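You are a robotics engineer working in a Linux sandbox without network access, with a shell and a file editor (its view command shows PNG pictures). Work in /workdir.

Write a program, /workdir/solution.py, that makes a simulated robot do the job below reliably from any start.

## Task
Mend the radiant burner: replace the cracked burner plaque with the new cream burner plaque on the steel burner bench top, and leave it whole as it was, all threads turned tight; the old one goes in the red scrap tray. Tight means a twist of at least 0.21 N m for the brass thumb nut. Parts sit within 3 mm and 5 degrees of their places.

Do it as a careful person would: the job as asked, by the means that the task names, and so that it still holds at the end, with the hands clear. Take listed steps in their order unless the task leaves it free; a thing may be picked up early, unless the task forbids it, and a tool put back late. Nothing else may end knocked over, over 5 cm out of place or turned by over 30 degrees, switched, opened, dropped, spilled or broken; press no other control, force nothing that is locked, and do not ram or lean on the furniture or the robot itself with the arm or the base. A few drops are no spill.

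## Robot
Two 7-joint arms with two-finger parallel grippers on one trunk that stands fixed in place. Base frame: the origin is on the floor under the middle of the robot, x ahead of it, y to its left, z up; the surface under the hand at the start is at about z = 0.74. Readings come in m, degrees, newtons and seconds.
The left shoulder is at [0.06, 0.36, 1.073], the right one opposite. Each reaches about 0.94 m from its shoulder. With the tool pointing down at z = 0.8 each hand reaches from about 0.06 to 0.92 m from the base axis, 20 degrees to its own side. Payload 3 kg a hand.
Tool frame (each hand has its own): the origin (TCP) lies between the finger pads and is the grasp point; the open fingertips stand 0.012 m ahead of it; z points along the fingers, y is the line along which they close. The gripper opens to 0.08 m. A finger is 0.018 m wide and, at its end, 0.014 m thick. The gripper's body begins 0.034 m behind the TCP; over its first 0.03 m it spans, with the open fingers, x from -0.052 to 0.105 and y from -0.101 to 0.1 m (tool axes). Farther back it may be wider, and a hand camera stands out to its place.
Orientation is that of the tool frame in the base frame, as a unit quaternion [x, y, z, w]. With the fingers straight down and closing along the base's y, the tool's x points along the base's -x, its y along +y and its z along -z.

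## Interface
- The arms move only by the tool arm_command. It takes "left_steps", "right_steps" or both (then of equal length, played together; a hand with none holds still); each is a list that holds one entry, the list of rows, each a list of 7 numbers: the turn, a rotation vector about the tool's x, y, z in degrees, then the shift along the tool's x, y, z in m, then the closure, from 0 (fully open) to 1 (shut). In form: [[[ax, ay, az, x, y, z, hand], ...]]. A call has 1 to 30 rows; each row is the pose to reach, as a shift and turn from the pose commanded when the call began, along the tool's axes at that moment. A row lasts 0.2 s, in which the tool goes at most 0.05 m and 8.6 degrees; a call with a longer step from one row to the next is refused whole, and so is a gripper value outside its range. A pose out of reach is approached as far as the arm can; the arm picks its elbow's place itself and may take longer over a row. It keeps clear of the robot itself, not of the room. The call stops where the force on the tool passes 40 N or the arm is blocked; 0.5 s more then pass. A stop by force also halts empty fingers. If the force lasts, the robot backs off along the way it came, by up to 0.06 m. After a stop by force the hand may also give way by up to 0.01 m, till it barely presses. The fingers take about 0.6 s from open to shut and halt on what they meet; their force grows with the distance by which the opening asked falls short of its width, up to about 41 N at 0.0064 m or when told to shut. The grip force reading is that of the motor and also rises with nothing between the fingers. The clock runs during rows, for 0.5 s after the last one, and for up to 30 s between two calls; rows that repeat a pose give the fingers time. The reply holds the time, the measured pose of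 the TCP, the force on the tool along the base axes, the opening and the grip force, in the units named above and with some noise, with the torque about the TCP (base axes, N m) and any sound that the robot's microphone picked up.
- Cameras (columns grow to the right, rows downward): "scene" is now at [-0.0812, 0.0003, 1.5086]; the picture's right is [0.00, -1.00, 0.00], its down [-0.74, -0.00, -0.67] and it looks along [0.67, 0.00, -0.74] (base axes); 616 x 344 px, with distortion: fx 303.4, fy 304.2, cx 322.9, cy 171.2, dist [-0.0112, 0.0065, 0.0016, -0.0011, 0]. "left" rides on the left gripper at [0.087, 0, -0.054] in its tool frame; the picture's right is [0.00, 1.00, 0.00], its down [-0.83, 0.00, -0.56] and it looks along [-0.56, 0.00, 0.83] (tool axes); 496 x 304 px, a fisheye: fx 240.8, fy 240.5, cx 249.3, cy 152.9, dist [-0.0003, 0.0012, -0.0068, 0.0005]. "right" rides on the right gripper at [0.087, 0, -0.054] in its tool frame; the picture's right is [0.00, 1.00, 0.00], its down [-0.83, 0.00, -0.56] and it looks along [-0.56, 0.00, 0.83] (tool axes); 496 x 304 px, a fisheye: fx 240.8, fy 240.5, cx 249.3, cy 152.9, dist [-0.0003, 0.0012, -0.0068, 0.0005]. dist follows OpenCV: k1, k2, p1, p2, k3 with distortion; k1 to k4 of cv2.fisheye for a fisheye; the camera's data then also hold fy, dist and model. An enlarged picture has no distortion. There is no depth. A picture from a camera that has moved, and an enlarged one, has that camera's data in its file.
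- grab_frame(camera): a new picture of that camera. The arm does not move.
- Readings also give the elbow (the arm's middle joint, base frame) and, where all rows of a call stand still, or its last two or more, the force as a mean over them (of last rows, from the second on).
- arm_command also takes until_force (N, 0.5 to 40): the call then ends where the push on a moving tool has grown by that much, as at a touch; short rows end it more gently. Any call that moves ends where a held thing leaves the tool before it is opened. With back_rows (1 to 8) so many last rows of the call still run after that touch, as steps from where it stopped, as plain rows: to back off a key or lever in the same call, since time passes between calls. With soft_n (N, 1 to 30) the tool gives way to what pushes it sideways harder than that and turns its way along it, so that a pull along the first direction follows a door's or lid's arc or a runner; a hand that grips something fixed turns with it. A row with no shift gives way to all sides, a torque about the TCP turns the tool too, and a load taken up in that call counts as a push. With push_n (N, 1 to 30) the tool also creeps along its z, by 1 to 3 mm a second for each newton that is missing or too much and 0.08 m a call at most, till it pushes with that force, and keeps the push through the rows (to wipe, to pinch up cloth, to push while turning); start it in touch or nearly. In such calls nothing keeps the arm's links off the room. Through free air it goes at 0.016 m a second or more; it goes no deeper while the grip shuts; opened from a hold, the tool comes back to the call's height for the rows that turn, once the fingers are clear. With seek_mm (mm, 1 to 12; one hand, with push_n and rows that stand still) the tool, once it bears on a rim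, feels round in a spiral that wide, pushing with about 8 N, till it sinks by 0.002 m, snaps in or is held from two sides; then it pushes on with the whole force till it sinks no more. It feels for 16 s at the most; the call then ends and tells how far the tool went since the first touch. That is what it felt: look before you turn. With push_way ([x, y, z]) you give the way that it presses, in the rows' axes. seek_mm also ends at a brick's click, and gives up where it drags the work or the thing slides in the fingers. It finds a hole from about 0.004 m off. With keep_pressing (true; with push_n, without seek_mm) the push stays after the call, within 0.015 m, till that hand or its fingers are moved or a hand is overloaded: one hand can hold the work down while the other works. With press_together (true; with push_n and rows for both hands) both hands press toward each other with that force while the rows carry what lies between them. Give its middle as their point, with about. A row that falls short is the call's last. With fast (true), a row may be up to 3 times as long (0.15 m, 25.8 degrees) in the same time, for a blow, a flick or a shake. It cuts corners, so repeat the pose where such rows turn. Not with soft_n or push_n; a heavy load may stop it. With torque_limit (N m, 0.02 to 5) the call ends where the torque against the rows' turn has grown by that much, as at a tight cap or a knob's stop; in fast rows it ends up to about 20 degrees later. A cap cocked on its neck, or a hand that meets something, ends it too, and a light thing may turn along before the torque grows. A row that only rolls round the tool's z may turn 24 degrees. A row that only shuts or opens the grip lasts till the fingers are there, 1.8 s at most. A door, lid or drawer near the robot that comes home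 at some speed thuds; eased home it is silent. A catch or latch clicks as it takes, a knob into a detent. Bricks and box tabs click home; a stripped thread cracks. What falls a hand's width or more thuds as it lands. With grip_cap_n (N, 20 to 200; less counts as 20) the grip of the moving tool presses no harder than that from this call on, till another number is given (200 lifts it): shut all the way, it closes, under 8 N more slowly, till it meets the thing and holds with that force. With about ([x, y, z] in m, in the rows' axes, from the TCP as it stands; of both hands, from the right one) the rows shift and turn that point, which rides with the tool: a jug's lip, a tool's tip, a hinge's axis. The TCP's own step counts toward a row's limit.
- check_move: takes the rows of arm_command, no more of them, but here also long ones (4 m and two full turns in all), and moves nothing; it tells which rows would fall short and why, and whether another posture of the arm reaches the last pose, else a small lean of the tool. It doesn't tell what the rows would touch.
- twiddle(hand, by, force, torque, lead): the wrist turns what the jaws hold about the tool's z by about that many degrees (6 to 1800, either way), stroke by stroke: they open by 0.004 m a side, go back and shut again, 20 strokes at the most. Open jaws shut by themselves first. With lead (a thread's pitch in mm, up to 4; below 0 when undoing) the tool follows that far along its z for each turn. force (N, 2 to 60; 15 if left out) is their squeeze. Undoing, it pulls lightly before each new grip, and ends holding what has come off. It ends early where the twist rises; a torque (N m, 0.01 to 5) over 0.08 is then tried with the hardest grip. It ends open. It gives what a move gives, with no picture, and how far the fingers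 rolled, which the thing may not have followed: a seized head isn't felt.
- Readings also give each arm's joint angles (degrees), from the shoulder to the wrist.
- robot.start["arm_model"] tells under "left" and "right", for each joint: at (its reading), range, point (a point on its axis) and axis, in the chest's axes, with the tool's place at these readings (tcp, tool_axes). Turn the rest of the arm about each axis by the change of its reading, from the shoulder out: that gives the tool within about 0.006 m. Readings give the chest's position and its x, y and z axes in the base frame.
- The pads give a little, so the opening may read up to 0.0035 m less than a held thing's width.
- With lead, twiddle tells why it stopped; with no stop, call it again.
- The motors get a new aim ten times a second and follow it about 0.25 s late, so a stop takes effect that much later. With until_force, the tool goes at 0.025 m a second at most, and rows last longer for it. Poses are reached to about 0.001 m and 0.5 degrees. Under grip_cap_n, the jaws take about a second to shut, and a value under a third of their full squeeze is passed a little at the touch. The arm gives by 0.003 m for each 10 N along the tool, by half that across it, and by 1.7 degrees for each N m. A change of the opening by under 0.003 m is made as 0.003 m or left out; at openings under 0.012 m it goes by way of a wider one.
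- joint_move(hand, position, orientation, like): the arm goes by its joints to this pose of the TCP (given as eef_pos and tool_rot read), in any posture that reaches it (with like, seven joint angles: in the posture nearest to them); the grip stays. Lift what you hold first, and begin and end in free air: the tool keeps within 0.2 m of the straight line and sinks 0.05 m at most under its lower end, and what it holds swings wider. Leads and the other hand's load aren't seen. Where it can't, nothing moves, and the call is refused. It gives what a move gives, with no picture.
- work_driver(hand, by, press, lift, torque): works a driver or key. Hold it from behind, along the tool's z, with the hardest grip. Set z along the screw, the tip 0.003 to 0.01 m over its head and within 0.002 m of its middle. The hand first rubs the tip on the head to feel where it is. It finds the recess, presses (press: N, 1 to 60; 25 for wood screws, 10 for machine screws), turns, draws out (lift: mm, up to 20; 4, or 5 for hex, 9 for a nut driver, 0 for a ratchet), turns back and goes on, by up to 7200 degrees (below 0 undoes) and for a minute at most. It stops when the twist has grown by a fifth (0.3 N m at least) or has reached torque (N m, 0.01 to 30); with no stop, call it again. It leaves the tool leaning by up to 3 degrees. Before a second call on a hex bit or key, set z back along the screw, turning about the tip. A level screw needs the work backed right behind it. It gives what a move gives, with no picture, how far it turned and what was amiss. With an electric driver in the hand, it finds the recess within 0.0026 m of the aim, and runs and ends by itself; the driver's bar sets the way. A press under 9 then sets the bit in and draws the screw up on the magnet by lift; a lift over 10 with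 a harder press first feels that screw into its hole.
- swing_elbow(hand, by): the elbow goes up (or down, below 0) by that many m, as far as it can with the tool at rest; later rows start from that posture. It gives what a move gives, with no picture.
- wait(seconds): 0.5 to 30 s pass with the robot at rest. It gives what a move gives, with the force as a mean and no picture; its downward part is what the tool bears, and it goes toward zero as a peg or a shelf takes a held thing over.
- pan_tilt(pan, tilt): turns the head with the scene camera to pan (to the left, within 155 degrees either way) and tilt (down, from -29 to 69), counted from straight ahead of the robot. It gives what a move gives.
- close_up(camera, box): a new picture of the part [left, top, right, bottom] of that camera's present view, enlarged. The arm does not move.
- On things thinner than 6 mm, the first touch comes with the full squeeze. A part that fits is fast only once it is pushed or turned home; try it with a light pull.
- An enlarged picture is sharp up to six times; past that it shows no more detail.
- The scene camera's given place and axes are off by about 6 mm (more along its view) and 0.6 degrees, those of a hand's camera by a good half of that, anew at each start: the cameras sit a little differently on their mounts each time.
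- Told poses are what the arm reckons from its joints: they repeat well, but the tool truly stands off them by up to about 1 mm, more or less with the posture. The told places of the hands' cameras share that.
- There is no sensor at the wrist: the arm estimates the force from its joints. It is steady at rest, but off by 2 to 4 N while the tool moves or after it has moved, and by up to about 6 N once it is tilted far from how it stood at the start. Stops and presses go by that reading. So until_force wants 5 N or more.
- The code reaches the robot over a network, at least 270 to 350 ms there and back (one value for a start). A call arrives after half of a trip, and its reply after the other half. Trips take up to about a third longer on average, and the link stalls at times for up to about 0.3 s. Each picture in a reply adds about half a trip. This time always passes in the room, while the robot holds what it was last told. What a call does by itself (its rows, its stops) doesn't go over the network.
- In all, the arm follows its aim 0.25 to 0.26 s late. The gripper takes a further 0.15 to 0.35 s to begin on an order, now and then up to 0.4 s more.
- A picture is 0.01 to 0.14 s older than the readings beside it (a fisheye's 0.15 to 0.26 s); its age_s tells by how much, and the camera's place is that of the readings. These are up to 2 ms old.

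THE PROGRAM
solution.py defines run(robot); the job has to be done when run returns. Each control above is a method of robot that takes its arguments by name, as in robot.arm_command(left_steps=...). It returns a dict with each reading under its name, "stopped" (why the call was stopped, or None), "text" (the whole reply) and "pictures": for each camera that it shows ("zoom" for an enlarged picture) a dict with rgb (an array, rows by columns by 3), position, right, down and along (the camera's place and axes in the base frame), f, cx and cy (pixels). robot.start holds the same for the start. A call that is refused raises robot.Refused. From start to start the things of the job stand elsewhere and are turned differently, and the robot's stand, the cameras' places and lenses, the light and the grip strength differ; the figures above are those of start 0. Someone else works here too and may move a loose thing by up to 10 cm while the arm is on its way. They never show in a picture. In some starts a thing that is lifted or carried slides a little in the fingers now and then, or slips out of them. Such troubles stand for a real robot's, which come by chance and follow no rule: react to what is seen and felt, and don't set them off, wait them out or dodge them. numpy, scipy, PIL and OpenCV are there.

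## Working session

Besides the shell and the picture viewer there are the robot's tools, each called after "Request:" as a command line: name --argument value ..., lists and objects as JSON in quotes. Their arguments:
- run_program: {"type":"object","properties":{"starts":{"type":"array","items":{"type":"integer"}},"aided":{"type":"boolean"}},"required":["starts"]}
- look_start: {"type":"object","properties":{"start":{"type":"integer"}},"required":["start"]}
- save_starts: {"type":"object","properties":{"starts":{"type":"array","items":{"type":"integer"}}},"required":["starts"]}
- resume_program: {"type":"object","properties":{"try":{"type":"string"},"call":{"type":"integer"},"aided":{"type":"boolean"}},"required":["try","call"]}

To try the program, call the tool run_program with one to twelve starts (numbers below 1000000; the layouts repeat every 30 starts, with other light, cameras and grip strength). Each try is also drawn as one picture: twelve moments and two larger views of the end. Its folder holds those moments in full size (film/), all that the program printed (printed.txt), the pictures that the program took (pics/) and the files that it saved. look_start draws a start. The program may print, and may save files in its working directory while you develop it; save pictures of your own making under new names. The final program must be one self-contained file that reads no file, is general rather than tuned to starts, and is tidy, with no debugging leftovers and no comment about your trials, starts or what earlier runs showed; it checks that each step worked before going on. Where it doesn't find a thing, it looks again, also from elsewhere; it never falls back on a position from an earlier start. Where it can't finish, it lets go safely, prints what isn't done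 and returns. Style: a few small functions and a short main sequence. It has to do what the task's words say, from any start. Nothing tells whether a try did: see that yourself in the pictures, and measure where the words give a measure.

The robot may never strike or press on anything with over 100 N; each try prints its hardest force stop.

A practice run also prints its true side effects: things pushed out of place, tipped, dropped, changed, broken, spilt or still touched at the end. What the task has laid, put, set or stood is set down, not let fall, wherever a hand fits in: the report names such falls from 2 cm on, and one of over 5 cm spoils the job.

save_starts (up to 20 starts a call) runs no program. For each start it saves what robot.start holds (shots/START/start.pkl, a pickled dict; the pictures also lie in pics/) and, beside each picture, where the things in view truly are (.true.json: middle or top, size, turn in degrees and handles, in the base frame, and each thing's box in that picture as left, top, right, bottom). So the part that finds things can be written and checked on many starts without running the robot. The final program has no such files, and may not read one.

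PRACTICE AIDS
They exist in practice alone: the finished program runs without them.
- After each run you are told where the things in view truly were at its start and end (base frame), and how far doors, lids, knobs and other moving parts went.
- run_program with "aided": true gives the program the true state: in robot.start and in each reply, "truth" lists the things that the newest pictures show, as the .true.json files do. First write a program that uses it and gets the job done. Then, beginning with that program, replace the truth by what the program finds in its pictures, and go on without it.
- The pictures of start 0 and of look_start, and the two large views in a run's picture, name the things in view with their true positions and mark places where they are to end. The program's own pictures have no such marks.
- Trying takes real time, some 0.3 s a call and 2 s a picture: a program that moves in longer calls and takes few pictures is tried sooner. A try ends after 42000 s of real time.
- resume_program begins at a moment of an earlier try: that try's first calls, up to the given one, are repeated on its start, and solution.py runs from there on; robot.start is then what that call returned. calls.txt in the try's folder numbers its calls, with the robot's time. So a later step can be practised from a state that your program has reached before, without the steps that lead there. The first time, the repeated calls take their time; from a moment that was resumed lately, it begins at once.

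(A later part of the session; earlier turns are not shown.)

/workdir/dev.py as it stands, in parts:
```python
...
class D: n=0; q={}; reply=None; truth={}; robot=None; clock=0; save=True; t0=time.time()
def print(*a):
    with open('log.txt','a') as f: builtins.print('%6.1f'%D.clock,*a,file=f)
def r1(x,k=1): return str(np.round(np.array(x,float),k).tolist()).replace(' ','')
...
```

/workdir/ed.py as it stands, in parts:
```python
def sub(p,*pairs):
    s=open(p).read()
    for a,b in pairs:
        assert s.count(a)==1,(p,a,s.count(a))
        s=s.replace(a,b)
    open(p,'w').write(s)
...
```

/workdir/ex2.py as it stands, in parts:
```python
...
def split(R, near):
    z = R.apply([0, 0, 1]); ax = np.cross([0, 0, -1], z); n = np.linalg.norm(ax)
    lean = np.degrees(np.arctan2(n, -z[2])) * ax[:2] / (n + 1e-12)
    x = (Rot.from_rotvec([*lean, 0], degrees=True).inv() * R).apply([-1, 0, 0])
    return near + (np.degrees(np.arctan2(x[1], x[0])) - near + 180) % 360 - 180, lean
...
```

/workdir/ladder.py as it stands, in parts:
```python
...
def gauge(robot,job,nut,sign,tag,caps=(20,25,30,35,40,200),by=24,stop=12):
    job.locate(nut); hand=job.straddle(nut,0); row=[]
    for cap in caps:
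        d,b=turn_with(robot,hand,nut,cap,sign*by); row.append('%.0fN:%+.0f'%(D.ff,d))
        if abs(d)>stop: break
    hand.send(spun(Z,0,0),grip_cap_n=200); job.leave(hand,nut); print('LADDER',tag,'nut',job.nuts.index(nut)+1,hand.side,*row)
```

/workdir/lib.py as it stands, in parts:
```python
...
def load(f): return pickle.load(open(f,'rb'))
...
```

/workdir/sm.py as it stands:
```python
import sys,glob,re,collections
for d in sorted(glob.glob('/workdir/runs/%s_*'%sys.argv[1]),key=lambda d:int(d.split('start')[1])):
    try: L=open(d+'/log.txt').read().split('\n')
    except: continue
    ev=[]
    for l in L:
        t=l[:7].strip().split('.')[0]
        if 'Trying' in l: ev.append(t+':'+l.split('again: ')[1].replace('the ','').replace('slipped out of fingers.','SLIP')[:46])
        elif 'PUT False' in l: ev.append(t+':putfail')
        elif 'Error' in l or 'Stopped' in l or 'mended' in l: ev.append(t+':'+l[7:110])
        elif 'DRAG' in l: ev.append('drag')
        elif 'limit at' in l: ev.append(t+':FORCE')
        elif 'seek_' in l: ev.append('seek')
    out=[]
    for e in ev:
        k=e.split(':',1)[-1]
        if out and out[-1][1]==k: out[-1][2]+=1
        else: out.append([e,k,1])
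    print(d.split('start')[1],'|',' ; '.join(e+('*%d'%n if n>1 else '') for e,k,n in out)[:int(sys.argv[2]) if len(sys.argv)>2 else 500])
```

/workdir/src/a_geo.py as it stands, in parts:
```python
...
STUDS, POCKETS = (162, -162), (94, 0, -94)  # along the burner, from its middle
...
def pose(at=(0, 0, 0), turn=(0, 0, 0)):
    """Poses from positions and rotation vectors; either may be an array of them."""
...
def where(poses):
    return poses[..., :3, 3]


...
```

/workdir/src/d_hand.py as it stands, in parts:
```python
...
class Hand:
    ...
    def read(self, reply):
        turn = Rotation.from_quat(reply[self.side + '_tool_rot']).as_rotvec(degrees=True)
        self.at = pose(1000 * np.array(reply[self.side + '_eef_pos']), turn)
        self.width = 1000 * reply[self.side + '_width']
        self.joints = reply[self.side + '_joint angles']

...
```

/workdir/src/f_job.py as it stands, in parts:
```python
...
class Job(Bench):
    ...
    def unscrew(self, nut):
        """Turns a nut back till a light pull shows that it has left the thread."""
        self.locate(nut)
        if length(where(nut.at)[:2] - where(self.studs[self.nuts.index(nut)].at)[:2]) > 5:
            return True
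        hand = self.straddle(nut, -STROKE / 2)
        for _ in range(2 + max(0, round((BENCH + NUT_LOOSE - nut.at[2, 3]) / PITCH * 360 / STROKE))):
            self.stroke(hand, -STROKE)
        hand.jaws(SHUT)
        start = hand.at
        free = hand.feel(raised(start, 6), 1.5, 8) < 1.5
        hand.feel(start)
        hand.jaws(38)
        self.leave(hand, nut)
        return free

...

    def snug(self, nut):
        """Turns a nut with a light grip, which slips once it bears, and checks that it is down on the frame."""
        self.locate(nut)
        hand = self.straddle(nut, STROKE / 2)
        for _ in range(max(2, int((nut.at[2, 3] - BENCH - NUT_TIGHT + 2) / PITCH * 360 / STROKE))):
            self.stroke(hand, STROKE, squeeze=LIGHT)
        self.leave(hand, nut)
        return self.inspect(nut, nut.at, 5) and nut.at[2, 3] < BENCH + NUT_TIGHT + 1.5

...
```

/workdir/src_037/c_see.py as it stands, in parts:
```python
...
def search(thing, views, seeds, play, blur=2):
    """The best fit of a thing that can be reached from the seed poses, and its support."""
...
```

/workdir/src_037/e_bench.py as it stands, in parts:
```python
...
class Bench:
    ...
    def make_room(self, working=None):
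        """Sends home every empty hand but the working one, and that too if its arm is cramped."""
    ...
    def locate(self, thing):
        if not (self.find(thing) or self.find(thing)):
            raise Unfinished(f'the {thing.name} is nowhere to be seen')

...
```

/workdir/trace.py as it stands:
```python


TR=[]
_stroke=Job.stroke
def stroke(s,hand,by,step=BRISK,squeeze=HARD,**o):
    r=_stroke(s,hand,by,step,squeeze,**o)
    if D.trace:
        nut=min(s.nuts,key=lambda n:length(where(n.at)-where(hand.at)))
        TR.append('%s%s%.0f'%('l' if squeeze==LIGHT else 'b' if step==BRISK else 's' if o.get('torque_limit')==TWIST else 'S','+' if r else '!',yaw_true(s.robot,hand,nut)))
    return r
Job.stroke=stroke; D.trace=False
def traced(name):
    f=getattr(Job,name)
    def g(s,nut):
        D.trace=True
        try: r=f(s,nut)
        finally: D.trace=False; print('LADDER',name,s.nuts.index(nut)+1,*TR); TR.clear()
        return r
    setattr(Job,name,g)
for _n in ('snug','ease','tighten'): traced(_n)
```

```bash
cd /workdir && cat > shift.py <<'E'
import sys,glob,pickle,re,numpy as np
for d in sys.argv[1:]:
    L=open(d+'/log.txt').read().split('\n'); out=[]; p0=None; last=None
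    for l in L:
        m=re.search(r' S(\d\d\d) ',l)
        if m:
            t=pickle.load(open(d+'/s%s.pkl'%m.group(1),'rb'))['truth'] or []
            b=[x for x in t if 'body' in x['name']]
            if b:
                c=1000*np.array(b[0].get('centre',b[0].get('top'))); 
                if p0 is None: p0=c
                last=(c-p0)[:2].round(1).tolist()+[b[0]['yaw']]
        if 'STEP' in l and 'True' in l: out.append('%s%s'%(l.split()[2][:5],last))
    print(d[-3:],*out)
E
python shift.py runs/039_start141 runs/039_start145 runs/039_start148 runs/039_start149
```

```text
141 unscr[0.0, 0.0, -90.0] unscr[-1.0, 0.0, -90.0] park[-1.0, 0.0, -90.0] unscr[-1.0, 0.0, -90.0] unscr[-1.0, 0.0, -90.0] park[-1.0, 0.0, -90.0] park[-1.0, 0.0, -90.0] scrap[-1.0, 0.0, -90.0] fit[-1.0, 0.0, -90.0] fit[-1.0, 0.0, -90.0] fit[-1.0, 0.0, -90.0] fit[-2.0, 0.0, -90.0] run_d[-2.0, 0.0, -90.0] fit[-2.0, 0.0, -90.0] fit[-2.0, 0.0, -90.0] run_d[-2.0, 0.0, -90.0] snug[-3.0, -1.0, -90.0] snug[-4.0, -1.0, -91.0] snug[-5.0, -2.0, -91.0] tight[-5.0, -2.0, -91.0] tight[-5.0, -1.0, -91.0] tight[-5.0, -1.0, -91.0]
145 unscr[0.0, 0.0, -90.0] unscr[-1.0, -1.0, -90.0] park[-1.0, -1.0, -90.0] unscr[-1.0, -1.0, -90.0] unscr[-2.0, -1.0, -90.0] park[-2.0, -1.0, -90.0] park[-2.0, -1.0, -90.0] scrap[-2.0, -1.0, -90.0] fit[-2.0, -1.0, -90.0] fit[-2.0, -1.0, -90.0] fit[-2.0, -1.0, -90.0] fit[-2.0, -2.0, -90.0] run_d[-2.0, -2.0, -90.0] fit[-3.0, -2.0, -90.0] fit[-3.0, -2.0, -90.0] run_d[-3.0, -2.0, -90.0] snug[-3.0, -3.0, -91.0] snug[-4.0, -3.0, -91.0] snug[-5.0, -4.0, -91.0] tight[-5.0, -4.0, -91.0] tight[-5.0, -3.0, -91.0] tight[-5.0, -3.0, -91.0]
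148 unscr[0.0, 0.0, -90.0] unscr[-1.0, 0.0, -90.0] park[-1.0, 0.0, -90.0] unscr[-1.0, 0.0, -90.0] unscr[-2.0, 0.0, -90.0] park[-2.0, 0.0, -90.0] park[-2.0, 0.0, -90.0] scrap[-2.0, 0.0, -90.0] fit[-2.0, -1.0, -90.0] fit[-2.0, -1.0, -90.0] fit[-2.0, -1.0, -90.0] fit[-2.0, -2.0, -90.0] run_d[-2.0, -2.0, -90.0] fit[-2.0, -2.0, -90.0] fit[-3.0, -1.0, -90.0] run_d[-3.0, -1.0, -90.0] snug[-3.0, -2.0, -91.0] snug[-4.0, -2.0, -91.0] snug[-4.0, -3.0, -91.0] tight[-4.0, -3.0, -91.0] tight[-4.0, -2.0, -91.0] tight[-4.0, -2.0, -91.0]
149 unscr[0.0, 0.0, -90.0] unscr[-1.0, 0.0, -90.0] park[-1.0, 0.0, -90.0] unscr[-1.0, 0.0, -90.0] unscr[-2.0, -1.0, -90.0] park[-2.0, -1.0, -90.0] park[-2.0, -1.0, -90.0] scrap[-2.0, -1.0, -90.0] fit[-2.0, -1.0, -90.0] fit[-2.0, -1.0, -90.0] fit[-2.0, -1.0, -90.0] fit[-2.0, -1.0, -90.0] run_d[-2.0, -1.0, -90.0] fit[-2.0, -1.0, -90.0] fit[-2.0, -1.0, -90.0] run_d[-2.0, -1.0, -90.0] snug[-2.0, -1.0, -90.0] snug[-3.0, -1.0, -90.0] snug[-3.0, -1.0, -90.0] tight[-3.0, -1.0, -90.0] tight[-3.0, -1.0, -90.0] tight[-3.0, -1.0, -90.0]
```

View /workdir/runs/039_start148/film.png

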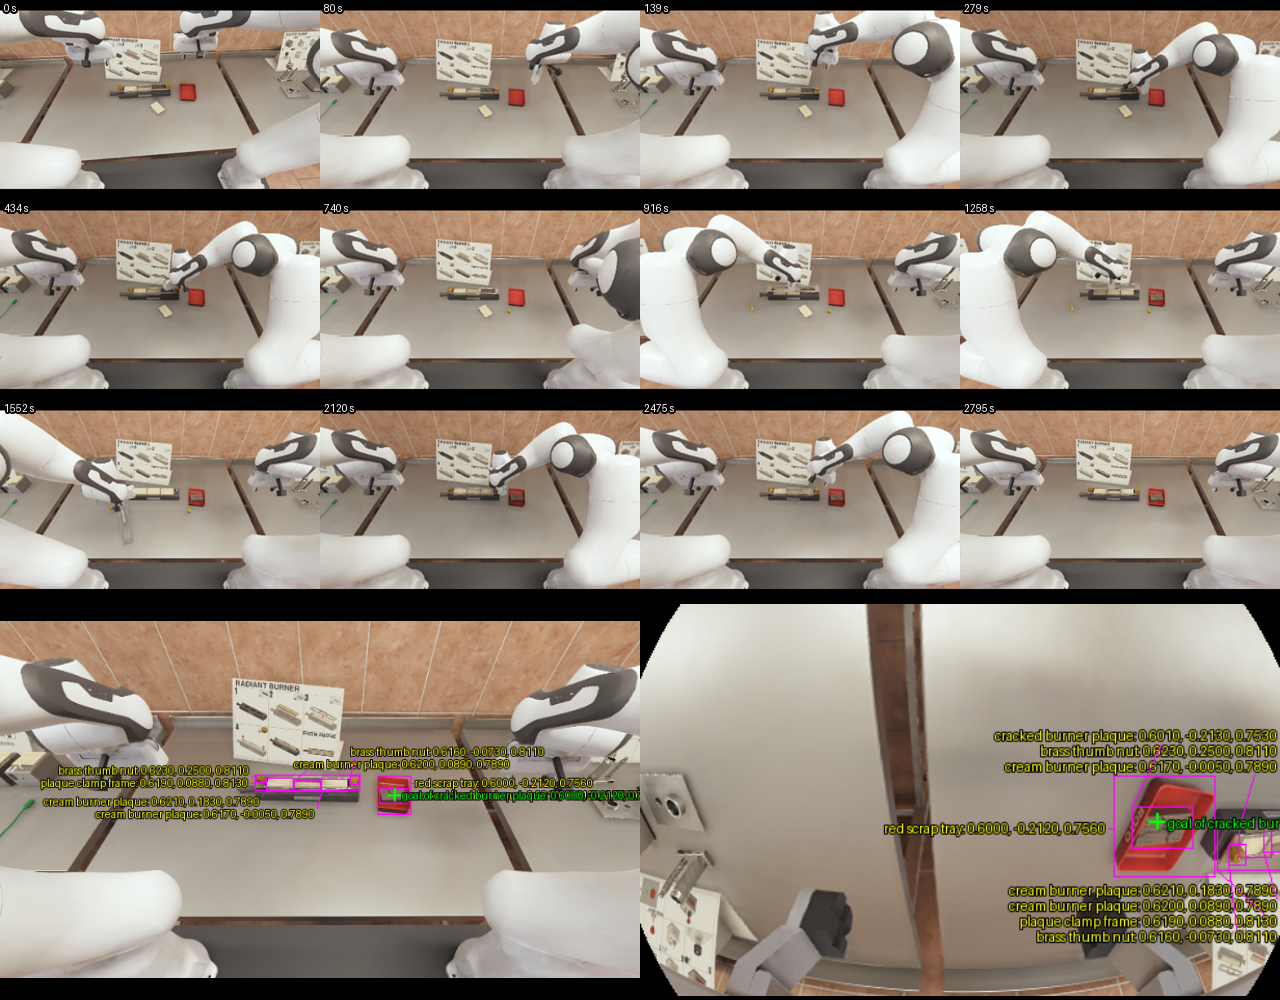

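```bash
cd /workdir && for s in 140 141 142 143 144 145 146 147 148 149; do python - $s <<'E'
import sys,re,numpy as np
L=open('/workdir/runs/039_start%s/log.txt'%sys.argv[1]).read().split('\n')
i=[k for k,l in enumerate(L) if 'STEP run_down' in l and 'True' in l][-1]
rows=[]
for l in L[i:]:
    m=re.search(r'inspect thumb nut \S+ (\[\S+\]).*err (\[\S+\])',l)
    if m: rows.append(eval(m.group(1))+eval(m.group(2)))
rows=np.array(rows); ym=rows[:,1].mean(); out=[]
for sel in (rows[:,1]<ym,rows[:,1]>ym):
    r=rows[sel]; t=r[:,:2]-r[:,3:5]
    out.append('err %s drift %s n %d'%(r[:,3:5].mean(0).round(1),(t[-1]-t[0]).round(1),len(r)))
print(sys.argv[1],' | '.join(out))
E
done; awk '$1>1700 && $1<1760' runs/039_start141/moves.txt | cut -c1-150 | head -40
```

```text
140 err [ 1.2 -0.8] drift [ 1. -1.] n 6 | err [0.5 0.7] drift [1. 0.] n 5
141 err [-1.4  0.4] drift [-6. -1.] n 6 | err [-0.2  0.6] drift [0. 0.] n 5
142 err [ 1.1 -0.6] drift [-1. -1.] n 6 | err [ 0.2 -0. ] drift [0. 0.] n 5
143 err [0.4 0.8] drift [-2.  1.] n 6 | err [-0.5  1.1] drift [1. 1.] n 5
144 err [ 0.5 -0.8] drift [ 0. -1.] n 6 | err [0.3 0.3] drift [ 0. -1.] n 5
145 err [-1.2 -1.2] drift [-4. -2.] n 6 | err [ 0. -1.] drift [-1. -1.] n 5
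146 err [0.  0.6] drift [-1.  1.] n 6 | err [-0.2  0. ] drift [-1.  1.] n 7
147 err [-0.5 -0.2] drift [-4.  0.] n 6 | err [-0.2 -0.5] drift [0. 0.] n 5
148 err [-1.1  0.2] drift [-5. -1.] n 6 | err [0.1 0.2] drift [0. 0.] n 5
149 err [0.1 0. ] drift [-2.  0.] n 6 | err [-0.5 -0.3] drift [-1.  0.] n 5
1703.5 l 5 {} [723.2,201.7,884.3] [-0.576, 0.817, 0.0, 0.0] 0.0397 [-0.1, -0.1, -1.4] [-0.06, 0.04, -0.11] [20.0,36.0,-7.0,96.0,6.0,49.0,80.0] []
1705.0 l 3 {} [722.3,201.4,841.5] [-0.579, 0.815, -0.001, 0.0] 0.0397 [1.8, -0.7, -0.5] [0.13, 0.11, -0.15] [19.0,40.0,-7.0,96.0,6.0,45.0,81.0] []
1706.2 l 2 {} [723.3,200.7,842.6] [-0.579, 0.815, -0.001, 0.0] 0.0397 [0.6, 0.1, 0.2] [-0.03, 0.06, -0.19] [19.0,40.0,-7.0,96.0,6.0,45.0,81.0] []
1709.2 l 10 {'until_force': 8} [723.5,201.7,816.5] [-0.577, 0.817, 0.002, -0.002] 0.0397 [0.5, 0.8, -1.9] [0.06, 0.0, -0.17] [19.0,43.0,-6.0,95.0,6.0,
1710.4 l 2 {} [723.4,201.6,818.0] [-0.577, 0.817, 0.001, -0.002] 0.0397 [0.1, -0.9, -1.7] [0.34, 0.0, -0.16] [19.0,42.0,-6.0,95.0,6.0,43.0,80.0] []
1711.7 l 2 {} [722.4,201.6,816.7] [-0.577, 0.817, -0.001, 0.002] 0.0397 [2.2, 1.3, -2.8] [0.12, 0.13, -0.17] [19.0,42.0,-6.0,96.0,6.0,42.0,80.0] []
1712.9 l 2 {} [722.9,201.6,817.1] [-0.577, 0.817, -0.001, 0.002] 0.0397 [-0.3, -0.2, -0.9] [0.07, -0.08, -0.16] [19.0,42.0,-6.0,96.0,6.0,42.0,80.0] []
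1714.1 l 2 {} [723.0,201.6,817.3] [-0.577, 0.817, 0.002, -0.002] 0.0397 [0.3, -0.6, -0.9] [0.14, -0.06, -0.15] [19.0,42.0,-6.0,95.0,6.0,43.0,80.0] []
1717.2 l 5 {'grip_cap_n': 20} [723.4,201.5,817.5] [-0.577, 0.817, 0.001, -0.002] 0.0272 [0.1, 0.0, -1.9] [0.06, -0.04, -0.24] [19.0,42.0,-6.0,95.0,6.0
1719.7 l 8 {} [723.4,201.8,817.0] [0.752, 0.659, 0.002, -0.002] 0.0269 [-1.9, 2.4, -1.3] [0.12, -0.2, -0.14] [-8.0,46.0,26.0,94.0,-26.0,46.0,-69.0] []
1721.4 l 2 {'grip_cap_n': 200} [723.2,200.6,817.1] [0.753, 0.658, 0.001, -0.002] 0.0378 [0.9, 0.6, 0.5] [-0.17, 0.0, -0.17] [-8.0,46.0,25.0,94.0,-26.0
1724.1 l 9 {} [723.8,201.5,817.5] [-0.58, 0.815, -0.001, -0.001] 0.0378 [-0.4, -0.1, 0.2] [0.01, -0.07, -0.24] [19.0,42.0,-6.0,95.0,7.0,43.0,80.0] []
1727.2 l 5 {'grip_cap_n': 20} [723.4,201.2,817.2] [-0.576, 0.817, -0.001, -0.001] 0.0275 [-0.1, -1.3, 0.0] [0.2, 0.0, -0.04] [19.0,42.0,-6.0,95.0,6.0,
1730.2 l 8 {} [723.5,201.1,816.8] [0.751, 0.66, 0.002, -0.001] 0.0275 [2.1, -1.3, -1.4] [0.08, -0.12, -0.14] [-8.0,46.0,25.0,94.0,-25.0,46.0,-69.0] []
1731.7 l 2 {'grip_cap_n': 200} [723.5,201.1,817.0] [0.751, 0.661, 0.0, -0.002] 0.0374 [1.2, -0.3, -1.1] [0.1, 0.02, -0.1] [-8.0,46.0,25.0,94.0,-25.0,4
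1734.3 l 9 {} [723.0,201.5,816.2] [-0.582, 0.813, 0.001, -0.001] 0.0374 [1.6, -0.3, -1.2] [0.11, 0.2, -0.17] [18.0,43.0,-6.0,95.0,6.0,43.0,81.0] []
1737.6 l 5 {'grip_cap_n': 20} [723.0,201.0,816.7] [-0.578, 0.816, 0.001, 0.0] 0.027 [-1.0, 0.8, -0.3] [-0.01, 0.15, -0.2] [18.0,42.0,-6.0,95.0,6.0,43.
1740.1 l 8 {} [723.1,200.8,816.4] [0.75, 0.662, 0.001, -0.001] 0.0275 [0.4, -0.9, -0.8] [0.09, 0.14, -0.16] [-8.0,46.0,25.0,94.0,-25.0,46.0,-69.0] []
1741.5 l 2 {'grip_cap_n': 200} [723.2,200.8,816.4] [0.75, 0.662, 0.001, -0.001] 0.0374 [0.8, -0.3, -0.7] [0.07, 0.22, -0.25] [-8.0,46.0,25.0,94.0,-25.
1744.4 l 9 {} [723.0,200.4,816.5] [-0.581, 0.814, -0.001, 0.0] 0.0374 [0.0, -1.2, -2.0] [0.12, -0.01, -0.11] [19.0,42.0,-6.0,95.0,6.0,42.0,81.0] []
1747.5 l 5 {'grip_cap_n': 20} [723.0,200.8,816.2] [-0.582, 0.813, 0.0, 0.0] 0.0272 [0.4, -2.0, -2.1] [0.23, 0.2, -0.15] [19.0,42.0,-6.0,95.0,6.0,42.0,
1750.0 l 8 {} [723.3,200.6,816.0] [0.748, 0.664, 0.0, -0.002] 0.0275 [0.4, -0.8, 0.4] [0.16, -0.07, -0.01] [-9.0,46.0,26.0,94.0,-26.0,46.0,-68.0] []
1751.8 l 2 {'grip_cap_n': 200} [723.4,201.2,815.9] [0.748, 0.664, 0.0, -0.001] 0.0374 [0.9, -1.1, -0.9] [0.19, 0.0, -0.22] [-9.0,46.0,26.0,94.0,-26.0,
1754.3 l 8 {} [723.5,201.7,815.8] [-0.584, 0.812, 0.001, 0.0] 0.0374 [-0.6, -0.4, -0.9] [0.0, -0.15, -0.21] [19.0,43.0,-6.0,95.0,6.0,43.0,81.0] []
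1756.5 l 4 {} [723.4,201.3,840.7] [-0.581, 0.814, 0.001, -0.001] 0.0374 [0.6, -1.3, -3.0] [0.03, 0.0, -0.27] [19.0,40.0,-7.0,95.0,6.0,45.0,81.0] []
1758.0 l 3 {} [723.0,201.1,882.3] [-0.581, 0.814, 0.001, -0.001] 0.0374 [-0.5, -0.5, -2.1] [0.05, -0.09, -0.2] [20.0,36.0,-7.0,96.0,6.0,49.0,81.0] []
```

```bash
cd /workdir && cp -r src src_039 && python - <<'E'
from ed import *
sub('src/f_job.py',('''    def snug(self, nut):
        """Turns a nut with a light grip, which slips once it bears, and checks that it is down on the frame."""
        self.locate(nut)
''','''    def aim(self, nut):
        """Measures a nut that is well on its stud, and aims a little towards its first place lest the burner creep."""
        self.locate(nut)
        first = self.burner.at @ pose(STUDS[self.nuts.index(nut)] * X)
        nut.at = pose(np.clip(where(first) - where(nut.at), -2.5, 2.5) * [1, 1, 0]) @ nut.at

    def snug(self, nut):
        """Turns a nut with a light grip, which slips once it bears, and checks that it is down on the frame."""
        self.aim(nut)
'''),('''        self.locate(nut)
        hand, held''','''        self.aim(nut)
        hand, held'''))
E
cat > exp6.py <<'E'
_full=_run
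def _run(robot):
    _full(robot); job=D.job; a,b=job.nuts
    robot.pan_tilt(pan=0,tilt=49); robot.grab_frame(camera='scene')
    print('LADDER end',*[r1(1000*np.array(t['centre'])[:2],0) for t in D.truth if 'nut' in t['name']])
    gauge(robot,job,a,-1,'undo',caps=(20,26,32,200),stop=6); gauge(robot,job,b,-1,'undo',caps=(20,26,32,200),stop=6); job.make_room()
E
./mk.sh dev.py ladder.py trace.py exp6.py
```

```text
1217 solution.py
```

Request:
run_program --starts '[141,145,148,150,151,152,153,154,155,156]' --aided true

```text
start 141: the program ran to its end; ended at 2469 s after 1194 calls; force stops 0; side effects: none; picture: runs/040_start141/film.png
truly, at the start (base frame, m): cream burner plaque middle [0.725, 0.134, 0.789], turned -90.0 degrees; cream burner plaque middle [0.725, 0.04, 0.789], turned -90.0 degrees; cream burner plaque middle [0.471, -0.155, 0.749], turned -71.0 degrees; plaque clamp frame middle [0.725, 0.04, 0.813], turned -90.0 degrees; brass thumb nut middle [0.725, 0.202, 0.811], turned -90.0 degrees; brass thumb nut middle [0.725, -0.122, 0.811], turned -90.0 degrees; cracked burner plaque middle [0.725, -0.054, 0.789], turned -90.0 degrees; red scrap tray top [0.767, -0.318, 0.744], turned -78.0 degrees; radiant burner body middle [0.725, 0.076, 0.778], turned -90.0 degrees; red scrap tray middle [0.767, -0.318, 0.756], turned -78.0 degrees
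truly, at the end (base frame, m): cream burner plaque middle [0.724, 0.135, 0.789], turned -91.0 degrees; cream burner plaque middle [0.724, 0.041, 0.789], turned -90.0 degrees; cream burner plaque middle [0.723, -0.053, 0.789], turned -90.0 degrees; plaque clamp frame middle [0.723, 0.04, 0.813], turned -90.0 degrees; brass thumb nut middle [0.725, 0.203, 0.811], turned -1.0 degrees; brass thumb nut middle [0.722, -0.121, 0.811], turned 26.0 degrees; cracked burner plaque middle [0.767, -0.318, 0.753], turned -159.0 degrees; red scrap tray top [0.767, -0.318, 0.744], turned -78.0 degrees
2298.5 The burner is mended.

start 145: the program ran to its end; ended at 2654 s after 1284 calls; force stops 0; side effects: none; picture: runs/040_start145/film.png
truly, at the start (base frame, m): cream burner plaque middle [0.625, 0.234, 0.789], turned -90.0 degrees; cream burner plaque middle [0.625, 0.14, 0.789], turned -90.0 degrees; cream burner plaque middle [0.46, -0.077, 0.749], turned 166.0 degrees; plaque clamp frame middle [0.625, 0.14, 0.813], turned -90.0 degrees; brass thumb nut middle [0.625, 0.302, 0.811], turned -90.0 degrees; brass thumb nut middle [0.625, -0.022, 0.811], turned -90.0 degrees; cracked burner plaque middle [0.625, 0.046, 0.789], turned -90.0 degrees; red scrap tray top [0.631, -0.168, 0.744], turned -45.0 degrees; red scrap tray middle [0.631, -0.168, 0.756], turned -45.0 degrees; radiant burner body middle [0.625, 0.176, 0.778], turned -90.0 degrees; leaflet middle [0.846, 0.009, 0.873], turned -89.0 degrees
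truly, at the end (base frame, m): cream burner plaque middle [0.624, 0.232, 0.789], turned -90.0 degrees; cream burner plaque middle [0.624, 0.138, 0.789], turned -90.0 degrees; cream burner plaque middle [0.623, 0.043, 0.789], turned 90.0 degrees; plaque clamp frame middle [0.624, 0.137, 0.813], turned -90.0 degrees; brass thumb nut middle [0.624, 0.3, 0.811], turned 30.0 degrees; brass thumb nut middle [0.623, -0.024, 0.811], turned -173.0 degrees; cracked burner plaque middle [0.632, -0.167, 0.753], turned -125.0 degrees; red scrap tray top [0.631, -0.168, 0.744], turned -45.0 degrees
2487.8 The burner is mended.

start 148: the program ran to its end; ended at 2448 s after 1186 calls; force stops 0; side effects: none; picture: runs/040_start148/film.png
truly, at the start (base frame, m): cream burner plaque middle [0.625, 0.184, 0.789], turned -90.0 degrees; cream burner plaque middle [0.625, 0.09, 0.789], turned -90.0 degrees; cream burner plaque middle [0.482, 0.007, 0.749], turned -146.0 degrees; plaque clamp frame middle [0.625, 0.09, 0.813], turned -90.0 degrees; brass thumb nut middle [0.625, 0.252, 0.811], turned -90.0 degrees; brass thumb nut middle [0.625, -0.072, 0.811], turned -90.0 degrees; cracked burner plaque middle [0.625, -0.004, 0.789], turned -90.0 degrees; red scrap tray top [0.6, -0.212, 0.744], turned -7.0 degrees; red scrap tray middle [0.6, -0.212, 0.756], turned -7.0 degrees; radiant burner body middle [0.625, 0.126, 0.778], turned -90.0 degrees; leaflet middle [0.867, 0.177, 0.873], turned -100.0 degrees
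truly, at the end (base frame, m): cream burner plaque middle [0.624, 0.183, 0.789], turned -90.0 degrees; cream burner plaque middle [0.624, 0.089, 0.789], turned -90.0 degrees; cream burner plaque middle [0.623, -0.004, 0.789], turned -90.0 degrees; plaque clamp frame middle [0.623, 0.089, 0.813], turned -90.0 degrees; brass thumb nut middle [0.624, 0.251, 0.811], turned 27.0 degrees; brass thumb nut middle [0.623, -0.073, 0.811], turned -146.0 degrees; cracked burner plaque middle [0.601, -0.212, 0.753], turned -87.0 degrees; red scrap tray top [0.6, -0.212, 0.744], turned -7.0 degrees; red scrap tray middle [0.6, -0.212, 0.756], turned -7.0 degrees
2294.9 The burner is mended.

start 150: the program ran to its end; ended at 2370 s after 1152 calls; force stops 0; side effects: none; picture: runs/040_start150/film.png
truly, at the start (base frame, m): cream burner plaque middle [0.725, 0.234, 0.789], turned -90.0 degrees; cream burner plaque middle [0.725, 0.14, 0.789], turned -90.0 degrees; cream burner plaque middle [0.559, -0.142, 0.749], turned 106.0 degrees; plaque clamp frame middle [0.725, 0.14, 0.813], turned -90.0 degrees; brass thumb nut middle [0.725, 0.302, 0.811], turned -90.0 degrees; brass thumb nut middle [0.725, -0.022, 0.811], turned -90.0 degrees; cracked burner plaque middle [0.725, 0.046, 0.789], turned -90.0 degrees; red scrap tray top [0.522, 0.166, 0.744], turned 45.0 degrees; red scrap tray middle [0.522, 0.166, 0.756], turned 45.0 degrees; radiant burner body middle [0.725, 0.176, 0.778], turned -90.0 degrees
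truly, at the end (base frame, m): cream burner plaque middle [0.725, 0.234, 0.789], turned -91.0 degrees; cream burner plaque middle [0.724, 0.14, 0.789], turned -90.0 degrees; cream burner plaque middle [0.723, 0.046, 0.789], turned 90.0 degrees; plaque clamp frame middle [0.724, 0.139, 0.813], turned -91.0 degrees; brass thumb nut middle [0.725, 0.302, 0.811], turned 173.0 degrees; brass thumb nut middle [0.722, -0.022, 0.811], turned -148.0 degrees; cracked burner plaque middle [0.516, 0.165, 0.753], turned -54.0 degrees; red scrap tray top [0.516, 0.166, 0.744], turned 46.0 degrees; red scrap tray middle [0.516, 0.166, 0.756], turned 46.0 degrees
of the fingers.
2219.1 The burner is mended.

start 151: the program ran to its end; ended at 2487 s after 1198 calls; force stops 0; side effects: none; picture: runs/040_start151/film.png
truly, at the start (base frame, m): cream burner plaque middle [0.625, 0.234, 0.789], turned -90.0 degrees; cream burner plaque middle [0.625, 0.14, 0.789], turned -90.0 degrees; cream burner plaque middle [0.36, -0.155, 0.749], turned -104.0 degrees; plaque clamp frame middle [0.625, 0.14, 0.813], turned -90.0 degrees; brass thumb nut middle [0.625, 0.302, 0.811], turned -90.0 degrees; brass thumb nut middle [0.625, -0.022, 0.811], turned -90.0 degrees; cracked burner plaque middle [0.625, 0.046, 0.789], turned -90.0 degrees; red scrap tray top [0.443, 0.126, 0.744], turned 165.0 degrees; radiant burner body middle [0.625, 0.176, 0.778], turned -90.0 degrees; red scrap tray middle [0.443, 0.126, 0.756], turned 165.0 degrees; leaflet middle [0.843, 0.133, 0.873], turned -92.0 degrees
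truly, at the end (base frame, m): cream burner plaque middle [0.624, 0.234, 0.789], turned -90.0 degrees; cream burner plaque middle [0.624, 0.14, 0.789], turned -90.0 degrees; cream burner plaque middle [0.624, 0.047, 0.789], turned -90.0 degrees; plaque clamp frame middle [0.625, 0.14, 0.813], turned -90.0 degrees; brass thumb nut middle [0.624, 0.302, 0.811], turned 169.0 degrees; brass thumb nut middle [0.624, -0.022, 0.811], turned 37.0 degrees; cracked burner plaque middle [0.443, 0.127, 0.753], turned -96.0 degrees; red scrap tray top [0.443, 0.126, 0.744], turned 165.0 degrees
r where it was.
2322.5 The burner is mended.

start 152: the program ran to its end; ended at 2386 s after 1152 calls; force stops 0; side effects: none; picture: runs/040_start152/film.png
truly, at the start (base frame, m): cream burner plaque middle [0.625, 0.284, 0.789], turned -90.0 degrees; cream burner plaque middle [0.625, 0.19, 0.789], turned -90.0 degrees; cream burner plaque middle [0.473, 0.021, 0.749], turned 95.0 degrees; plaque clamp frame middle [0.625, 0.19, 0.813], turned -90.0 degrees; brass thumb nut middle [0.625, 0.352, 0.811], turned -90.0 degrees; brass thumb nut middle [0.625, 0.028, 0.811], turned -90.0 degrees; cracked burner plaque middle [0.625, 0.096, 0.789], turned -90.0 degrees; red scrap tray top [0.549, -0.138, 0.744], turned 118.0 degrees; red scrap tray middle [0.549, -0.138, 0.756], turned 118.0 degrees; radiant burner body middle [0.625, 0.226, 0.778], turned -90.0 degrees; leaflet middle [0.888, 0.258, 0.873], turned -93.0 degrees
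truly, at the end (base frame, m): cream burner plaque middle [0.624, 0.283, 0.789], turned -91.0 degrees; cream burner plaque middle [0.622, 0.189, 0.789], turned -91.0 degrees; cream burner plaque middle [0.621, 0.095, 0.789], turned 89.0 degrees; plaque clamp frame middle [0.622, 0.19, 0.813], turned -91.0 degrees; brass thumb nut middle [0.625, 0.351, 0.811], turned 170.0 degrees; brass thumb nut middle [0.62, 0.027, 0.811], turned -144.0 degrees; cracked burner plaque middle [0.55, -0.139, 0.753], turned -142.0 degrees; red scrap tray top [0.549, -0.138, 0.744], turned 118.0 degrees; radiant burner body middle [0.623, 0.225, 0.778], turned -91.0 degrees
2245.5 The burner is mended.

start 153: the program ran to its end; ended at 2860 s after 1350 calls; force stops 0; side effects: none; picture: runs/040_start153/film.png
truly, at the start (base frame, m): cream burner plaque middle [0.625, 0.134, 0.789], turned -90.0 degrees; cream burner plaque middle [0.625, 0.04, 0.789], turned -90.0 degrees; cream burner plaque middle [0.445, 0.088, 0.749], turned 123.0 degrees; plaque clamp frame middle [0.625, 0.04, 0.813], turned -90.0 degrees; brass thumb nut middle [0.625, 0.202, 0.811], turned -90.0 degrees; brass thumb nut middle [0.625, -0.122, 0.811], turned -90.0 degrees; cracked burner plaque middle [0.625, -0.054, 0.789], turned -90.0 degrees; red scrap tray top [0.653, -0.309, 0.744], turned -98.0 degrees; red scrap tray middle [0.653, -0.309, 0.756], turned -98.0 degrees; leaflet middle [0.876, -0.069, 0.873], turned -82.0 degrees; radiant burner body middle [0.625, 0.076, 0.778], turned -90.0 degrees
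truly, at the end (base frame, m): cream burner plaque middle [0.624, 0.132, 0.789], turned -90.0 degrees; cream burner plaque middle [0.624, 0.038, 0.789], turned -90.0 degrees; cream burner plaque middle [0.624, -0.056, 0.789], turned 90.0 degrees; plaque clamp frame middle [0.624, 0.039, 0.813], turned -90.0 degrees; brass thumb nut middle [0.624, 0.201, 0.811], turned 133.0 degrees; brass thumb nut middle [0.624, -0.123, 0.811], turned -151.0 degrees; cracked burner plaque middle [0.652, -0.311, 0.753], turned -178.0 degrees; red scrap tray top [0.653, -0.309, 0.744], turned -98.0 degrees; red scrap tray middle [0.653, -0.309, 0.756], turned -98.0 degrees
of the fingers.
2700.2 The burner is mended.

start 154: the program ran to its end; ended at 2293 s after 1125 calls; force stops 0; side effects: none; picture: runs/040_start154/film.png
truly, at the start (base frame, m): cream burner plaque middle [0.725, 0.284, 0.789], turned -90.0 degrees; cream burner plaque middle [0.725, 0.19, 0.789], turned -90.0 degrees; cream burner plaque middle [0.59, 0.064, 0.749], turned 172.0 degrees; plaque clamp frame middle [0.725, 0.19, 0.813], turned -90.0 degrees; brass thumb nut middle [0.725, 0.352, 0.811], turned -90.0 degrees; brass thumb nut middle [0.725, 0.028, 0.811], turned -90.0 degrees; cracked burner plaque middle [0.725, 0.096, 0.789], turned -90.0 degrees; red scrap tray top [0.754, -0.077, 0.744], turned 12.0 degrees; red scrap tray middle [0.754, -0.077, 0.756], turned 12.0 degrees; radiant burner body middle [0.725, 0.226, 0.778], turned -90.0 degrees; leaflet middle [0.909, 0.306, 0.873], turned -99.0 degrees
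truly, at the end (base frame, m): cream burner plaque middle [0.724, 0.285, 0.789], turned -90.0 degrees; cream burner plaque middle [0.724, 0.191, 0.789], turned -90.0 degrees; cream burner plaque middle [0.724, 0.097, 0.789], turned 90.0 degrees; plaque clamp frame middle [0.724, 0.192, 0.813], turned -90.0 degrees; brass thumb nut middle [0.725, 0.353, 0.811], turned 36.0 degrees; brass thumb nut middle [0.724, 0.029, 0.811], turned -170.0 degrees; cracked burner plaque middle [0.756, -0.077, 0.753], turned -88.0 degrees; red scrap tray top [0.754, -0.077, 0.744], turned 12.0 degrees
2163.0 The burner is mended.

start 155: the program ran to its end; ended at 2241 s after 1113 calls; force stops 0; side effects: none; picture: runs/040_start155/film.png
truly, at the start (base frame, m): cream burner plaque middle [0.625, 0.284, 0.789], turned -90.0 degrees; cream burner plaque middle [0.625, 0.19, 0.789], turned -90.0 degrees; cream burner plaque middle [0.492, 0.004, 0.749], turned -48.0 degrees; plaque clamp frame middle [0.625, 0.19, 0.813], turned -90.0 degrees; brass thumb nut middle [0.625, 0.352, 0.811], turned -90.0 degrees; brass thumb nut middle [0.625, 0.028, 0.811], turned -90.0 degrees; cracked burner plaque middle [0.625, 0.096, 0.789], turned -90.0 degrees; red scrap tray top [0.778, -0.018, 0.744], turned -100.0 degrees; radiant burner body middle [0.625, 0.226, 0.778], turned -90.0 degrees
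truly, at the end (base frame, m): cream burner plaque middle [0.624, 0.284, 0.789], turned -90.0 degrees; cream burner plaque middle [0.624, 0.19, 0.789], turned -90.0 degrees; cream burner plaque middle [0.624, 0.096, 0.789], turned -90.0 degrees; plaque clamp frame middle [0.623, 0.191, 0.813], turned -90.0 degrees; brass thumb nut middle [0.624, 0.353, 0.811], turned 165.0 degrees; brass thumb nut middle [0.624, 0.029, 0.811], turned -143.0 degrees; cracked burner plaque middle [0.78, -0.017, 0.753], turned -179.0 degrees; red scrap tray top [0.778, -0.017, 0.744], turned -100.0 degrees; radiant burner body middle [0.624, 0.227, 0.778], turned -90.0 degrees
2104.0 The burner is mended.

start 156: the program ran to its end; ended at 2326 s after 1131 calls; force stops 0; side effects: none; picture: runs/040_start156/film.png
truly, at the start (base frame, m): cream burner plaque middle [0.725, 0.184, 0.789], turned -90.0 degrees; cream burner plaque middle [0.725, 0.09, 0.789], turned -90.0 degrees; cream burner plaque middle [0.555, -0.082, 0.749], turned 149.0 degrees; plaque clamp frame middle [0.725, 0.09, 0.813], turned -90.0 degrees; brass thumb nut middle [0.725, 0.252, 0.811], turned -90.0 degrees; brass thumb nut middle [0.725, -0.072, 0.811], turned -90.0 degrees; cracked burner plaque middle [0.725, -0.004, 0.789], turned -90.0 degrees; red scrap tray top [0.739, -0.26, 0.744], turned -74.0 degrees; red scrap tray middle [0.739, -0.26, 0.756], turned -74.0 degrees; radiant burner body middle [0.725, 0.126, 0.778], turned -90.0 degrees
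truly, at the end (base frame, m): cream burner plaque middle [0.725, 0.185, 0.789], turned -90.0 degrees; cream burner plaque middle [0.724, 0.091, 0.789], turned -90.0 degrees; cream burner plaque middle [0.725, -0.004, 0.789], turned 90.0 degrees; plaque clamp frame middle [0.725, 0.091, 0.813], turned -90.0 degrees; brass thumb nut middle [0.725, 0.253, 0.811], turned 177.0 degrees; brass thumb nut middle [0.725, -0.071, 0.811], turned 30.0 degrees; cracked burner plaque middle [0.739, -0.259, 0.753], turned -154.0 degrees; red scrap tray top [0.739, -0.26, 0.744], turned -74.0 degrees
2159.0 The burner is mended.
```

```bash
cd /workdir && python sm.py 040 300; for d in runs/040_*; do echo $d; grep -h "LADDER \(end\|undo\|tighten\)" $d/log.txt | cut -c15-; done
```

```text
141 | seek ; 2298:The burner is mended.
145 | 2487:The burner is mended.
148 | seek ; 2294:The burner is mended.
150 | 880:frame SLIP ; 2219:The burner is mended.
151 | 1044:new plaque is no longer where it was. ; 2322:The burner is mended.
152 | seek ; 2245:The burner is mended.
153 | 727:thumb nut SLIP ; 1259:cracked plaque SLIP ; seek ; 2700:The burner is mended.
154 | 2163:The burner is mended.
155 | 2104:The burner is mended.
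156 | 2159:The burner is mended.
runs/040_start141
tighten 2 s!5 s!4 s!4 S+3 S!2
tighten 1 s!51 s!48 s!45 S+22 S!20
tighten 2 s+1 s!1 s!1 s!0 S+-1 S+-3
end [725.0,202.0] [723.0,-122.0]
undo nut 1 right 17N:+1 25N:+0 26N:+0 44N:+5
undo nut 2 left 17N:+1 25N:+0 26N:+0 44N:+1
runs/040_start145
tighten 2 s!17 s!16 s!16 S+16 S!16
tighten 1 s!-151 s!-155 s!-156 S+-172 S+-175
tighten 2 s!16 s!17 s!17 S!16 S+16
end [624.0,300.0] [623.0,-24.0]
undo nut 1 right 21N:+0 24N:+1 29N:+1 42N:+0
undo nut 2 left 20N:+0 24N:+0 29N:+1 42N:+12
runs/040_start148
tighten 2 s!6 s!6 s+6 s!6 s!6 s!6 S+6 S+6
tighten 1 s!-151 s!-151 s!-151 S+-154 S!-155
tighten 2 s!6 s!6 s!6 S+6 S!6
end [624.0,251.0] [623.0,-73.0]
undo nut 1 right 18N:+1 22N:+0 29N:+1 37N:+7
undo nut 2 left 18N:+0 22N:+1 30N:+20
runs/040_start150
tighten 2 s!177 s!177 s!177 S!177 S+175
tighten 1 s!-147 s!-149 s!-150 S+-155 S+-157
tighten 2 s!175 s!175 s!175 S+173 S+171
end [725.0,302.0] [723.0,-22.0]
undo nut 1 right 17N:+0 25N:+1 25N:+0 43N:+8
undo nut 2 left 20N:+1 24N:+0 26N:+1 43N:+0
runs/040_start151
tighten 2 s!170 s!170 s!170 S!169 S!169
tighten 1 s!49 s!49 s!48 S+35 S+32
tighten 2 s!169 s!169 s!168 S+167 S!167
end [624.0,301.0] [624.0,-23.0]
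undo nut 1 right 20N:+0 23N:+1 32N:+0 40N:+4
undo nut 2 left 20N:+0 23N:+1 31N:+0 40N:+1
runs/040_start152
tighten 2 s!172 s!172 s!172 S!172 S+171
tighten 1 s!-147 s!-147 s!-147 S+-161 S+-163
tighten 2 s!171 s!171 s!171 S+169 S+168
end [625.0,352.0] [620.0,28.0]
undo nut 1 left 19N:+1 22N:+0 30N:+1 38N:+17
undo nut 2 left 18N:+1 23N:+0 30N:+1 38N:+0
runs/040_start153
tighten 2 s!136 s!136 s!136 S!134 S+133
tighten 1 s!-146 s!-147 s!-152 S+-162 S+-164
tighten 2 s!133 s!133 s!133 S+132 S!131
end [624.0,201.0] [624.0,-123.0]
undo nut 1 right 20N:+1 24N:+0 32N:+1 41N:+11
undo nut 2 left 20N:+0 24N:+1 31N:+0 42N:+1
runs/040_start154
tighten 2 s!28 s!28 s!28 S!28 S+28
tighten 1 s+-170 s!-171 s!-172 s!-172 S+-174 S+-176
tighten 2 s!28 s!28 s!28 S+28 S+28
end [725.0,353.0] [723.0,29.0]
undo nut 1 left 19N:+0 23N:+1 29N:+0 37N:+5
undo nut 2 left 18N:+0 22N:+1 29N:+7
runs/040_start155
tighten 2 s!169 s!168 s!168 S+167 S+166
tighten 1 s!-144 s!-146 s!-147 S!-153 S!-156
tighten 2 s!166 s!166 s!166 S+164 S+163
end [624.0,352.0] [624.0,28.0]
undo nut 1 left 21N:+0 25N:+1 26N:+0 43N:+12
undo nut 2 left 17N:+1 25N:+0 26N:+0 43N:+1
runs/040_start156
tighten 2 s!170 s!170 s!170 S+169 S+168
tighten 1 s!27 s!21 s!21 S+9 S+8
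tighten 2 s!168 s!168 s!168 S+167 S+166
end [725.0,253.0] [725.0,-71.0]
undo nut 1 right 17N:+0 25N:+0 27N:+1 44N:+21
undo nut 2 left 17N:+0 26N:+0 26N:+1 44N:+10
```

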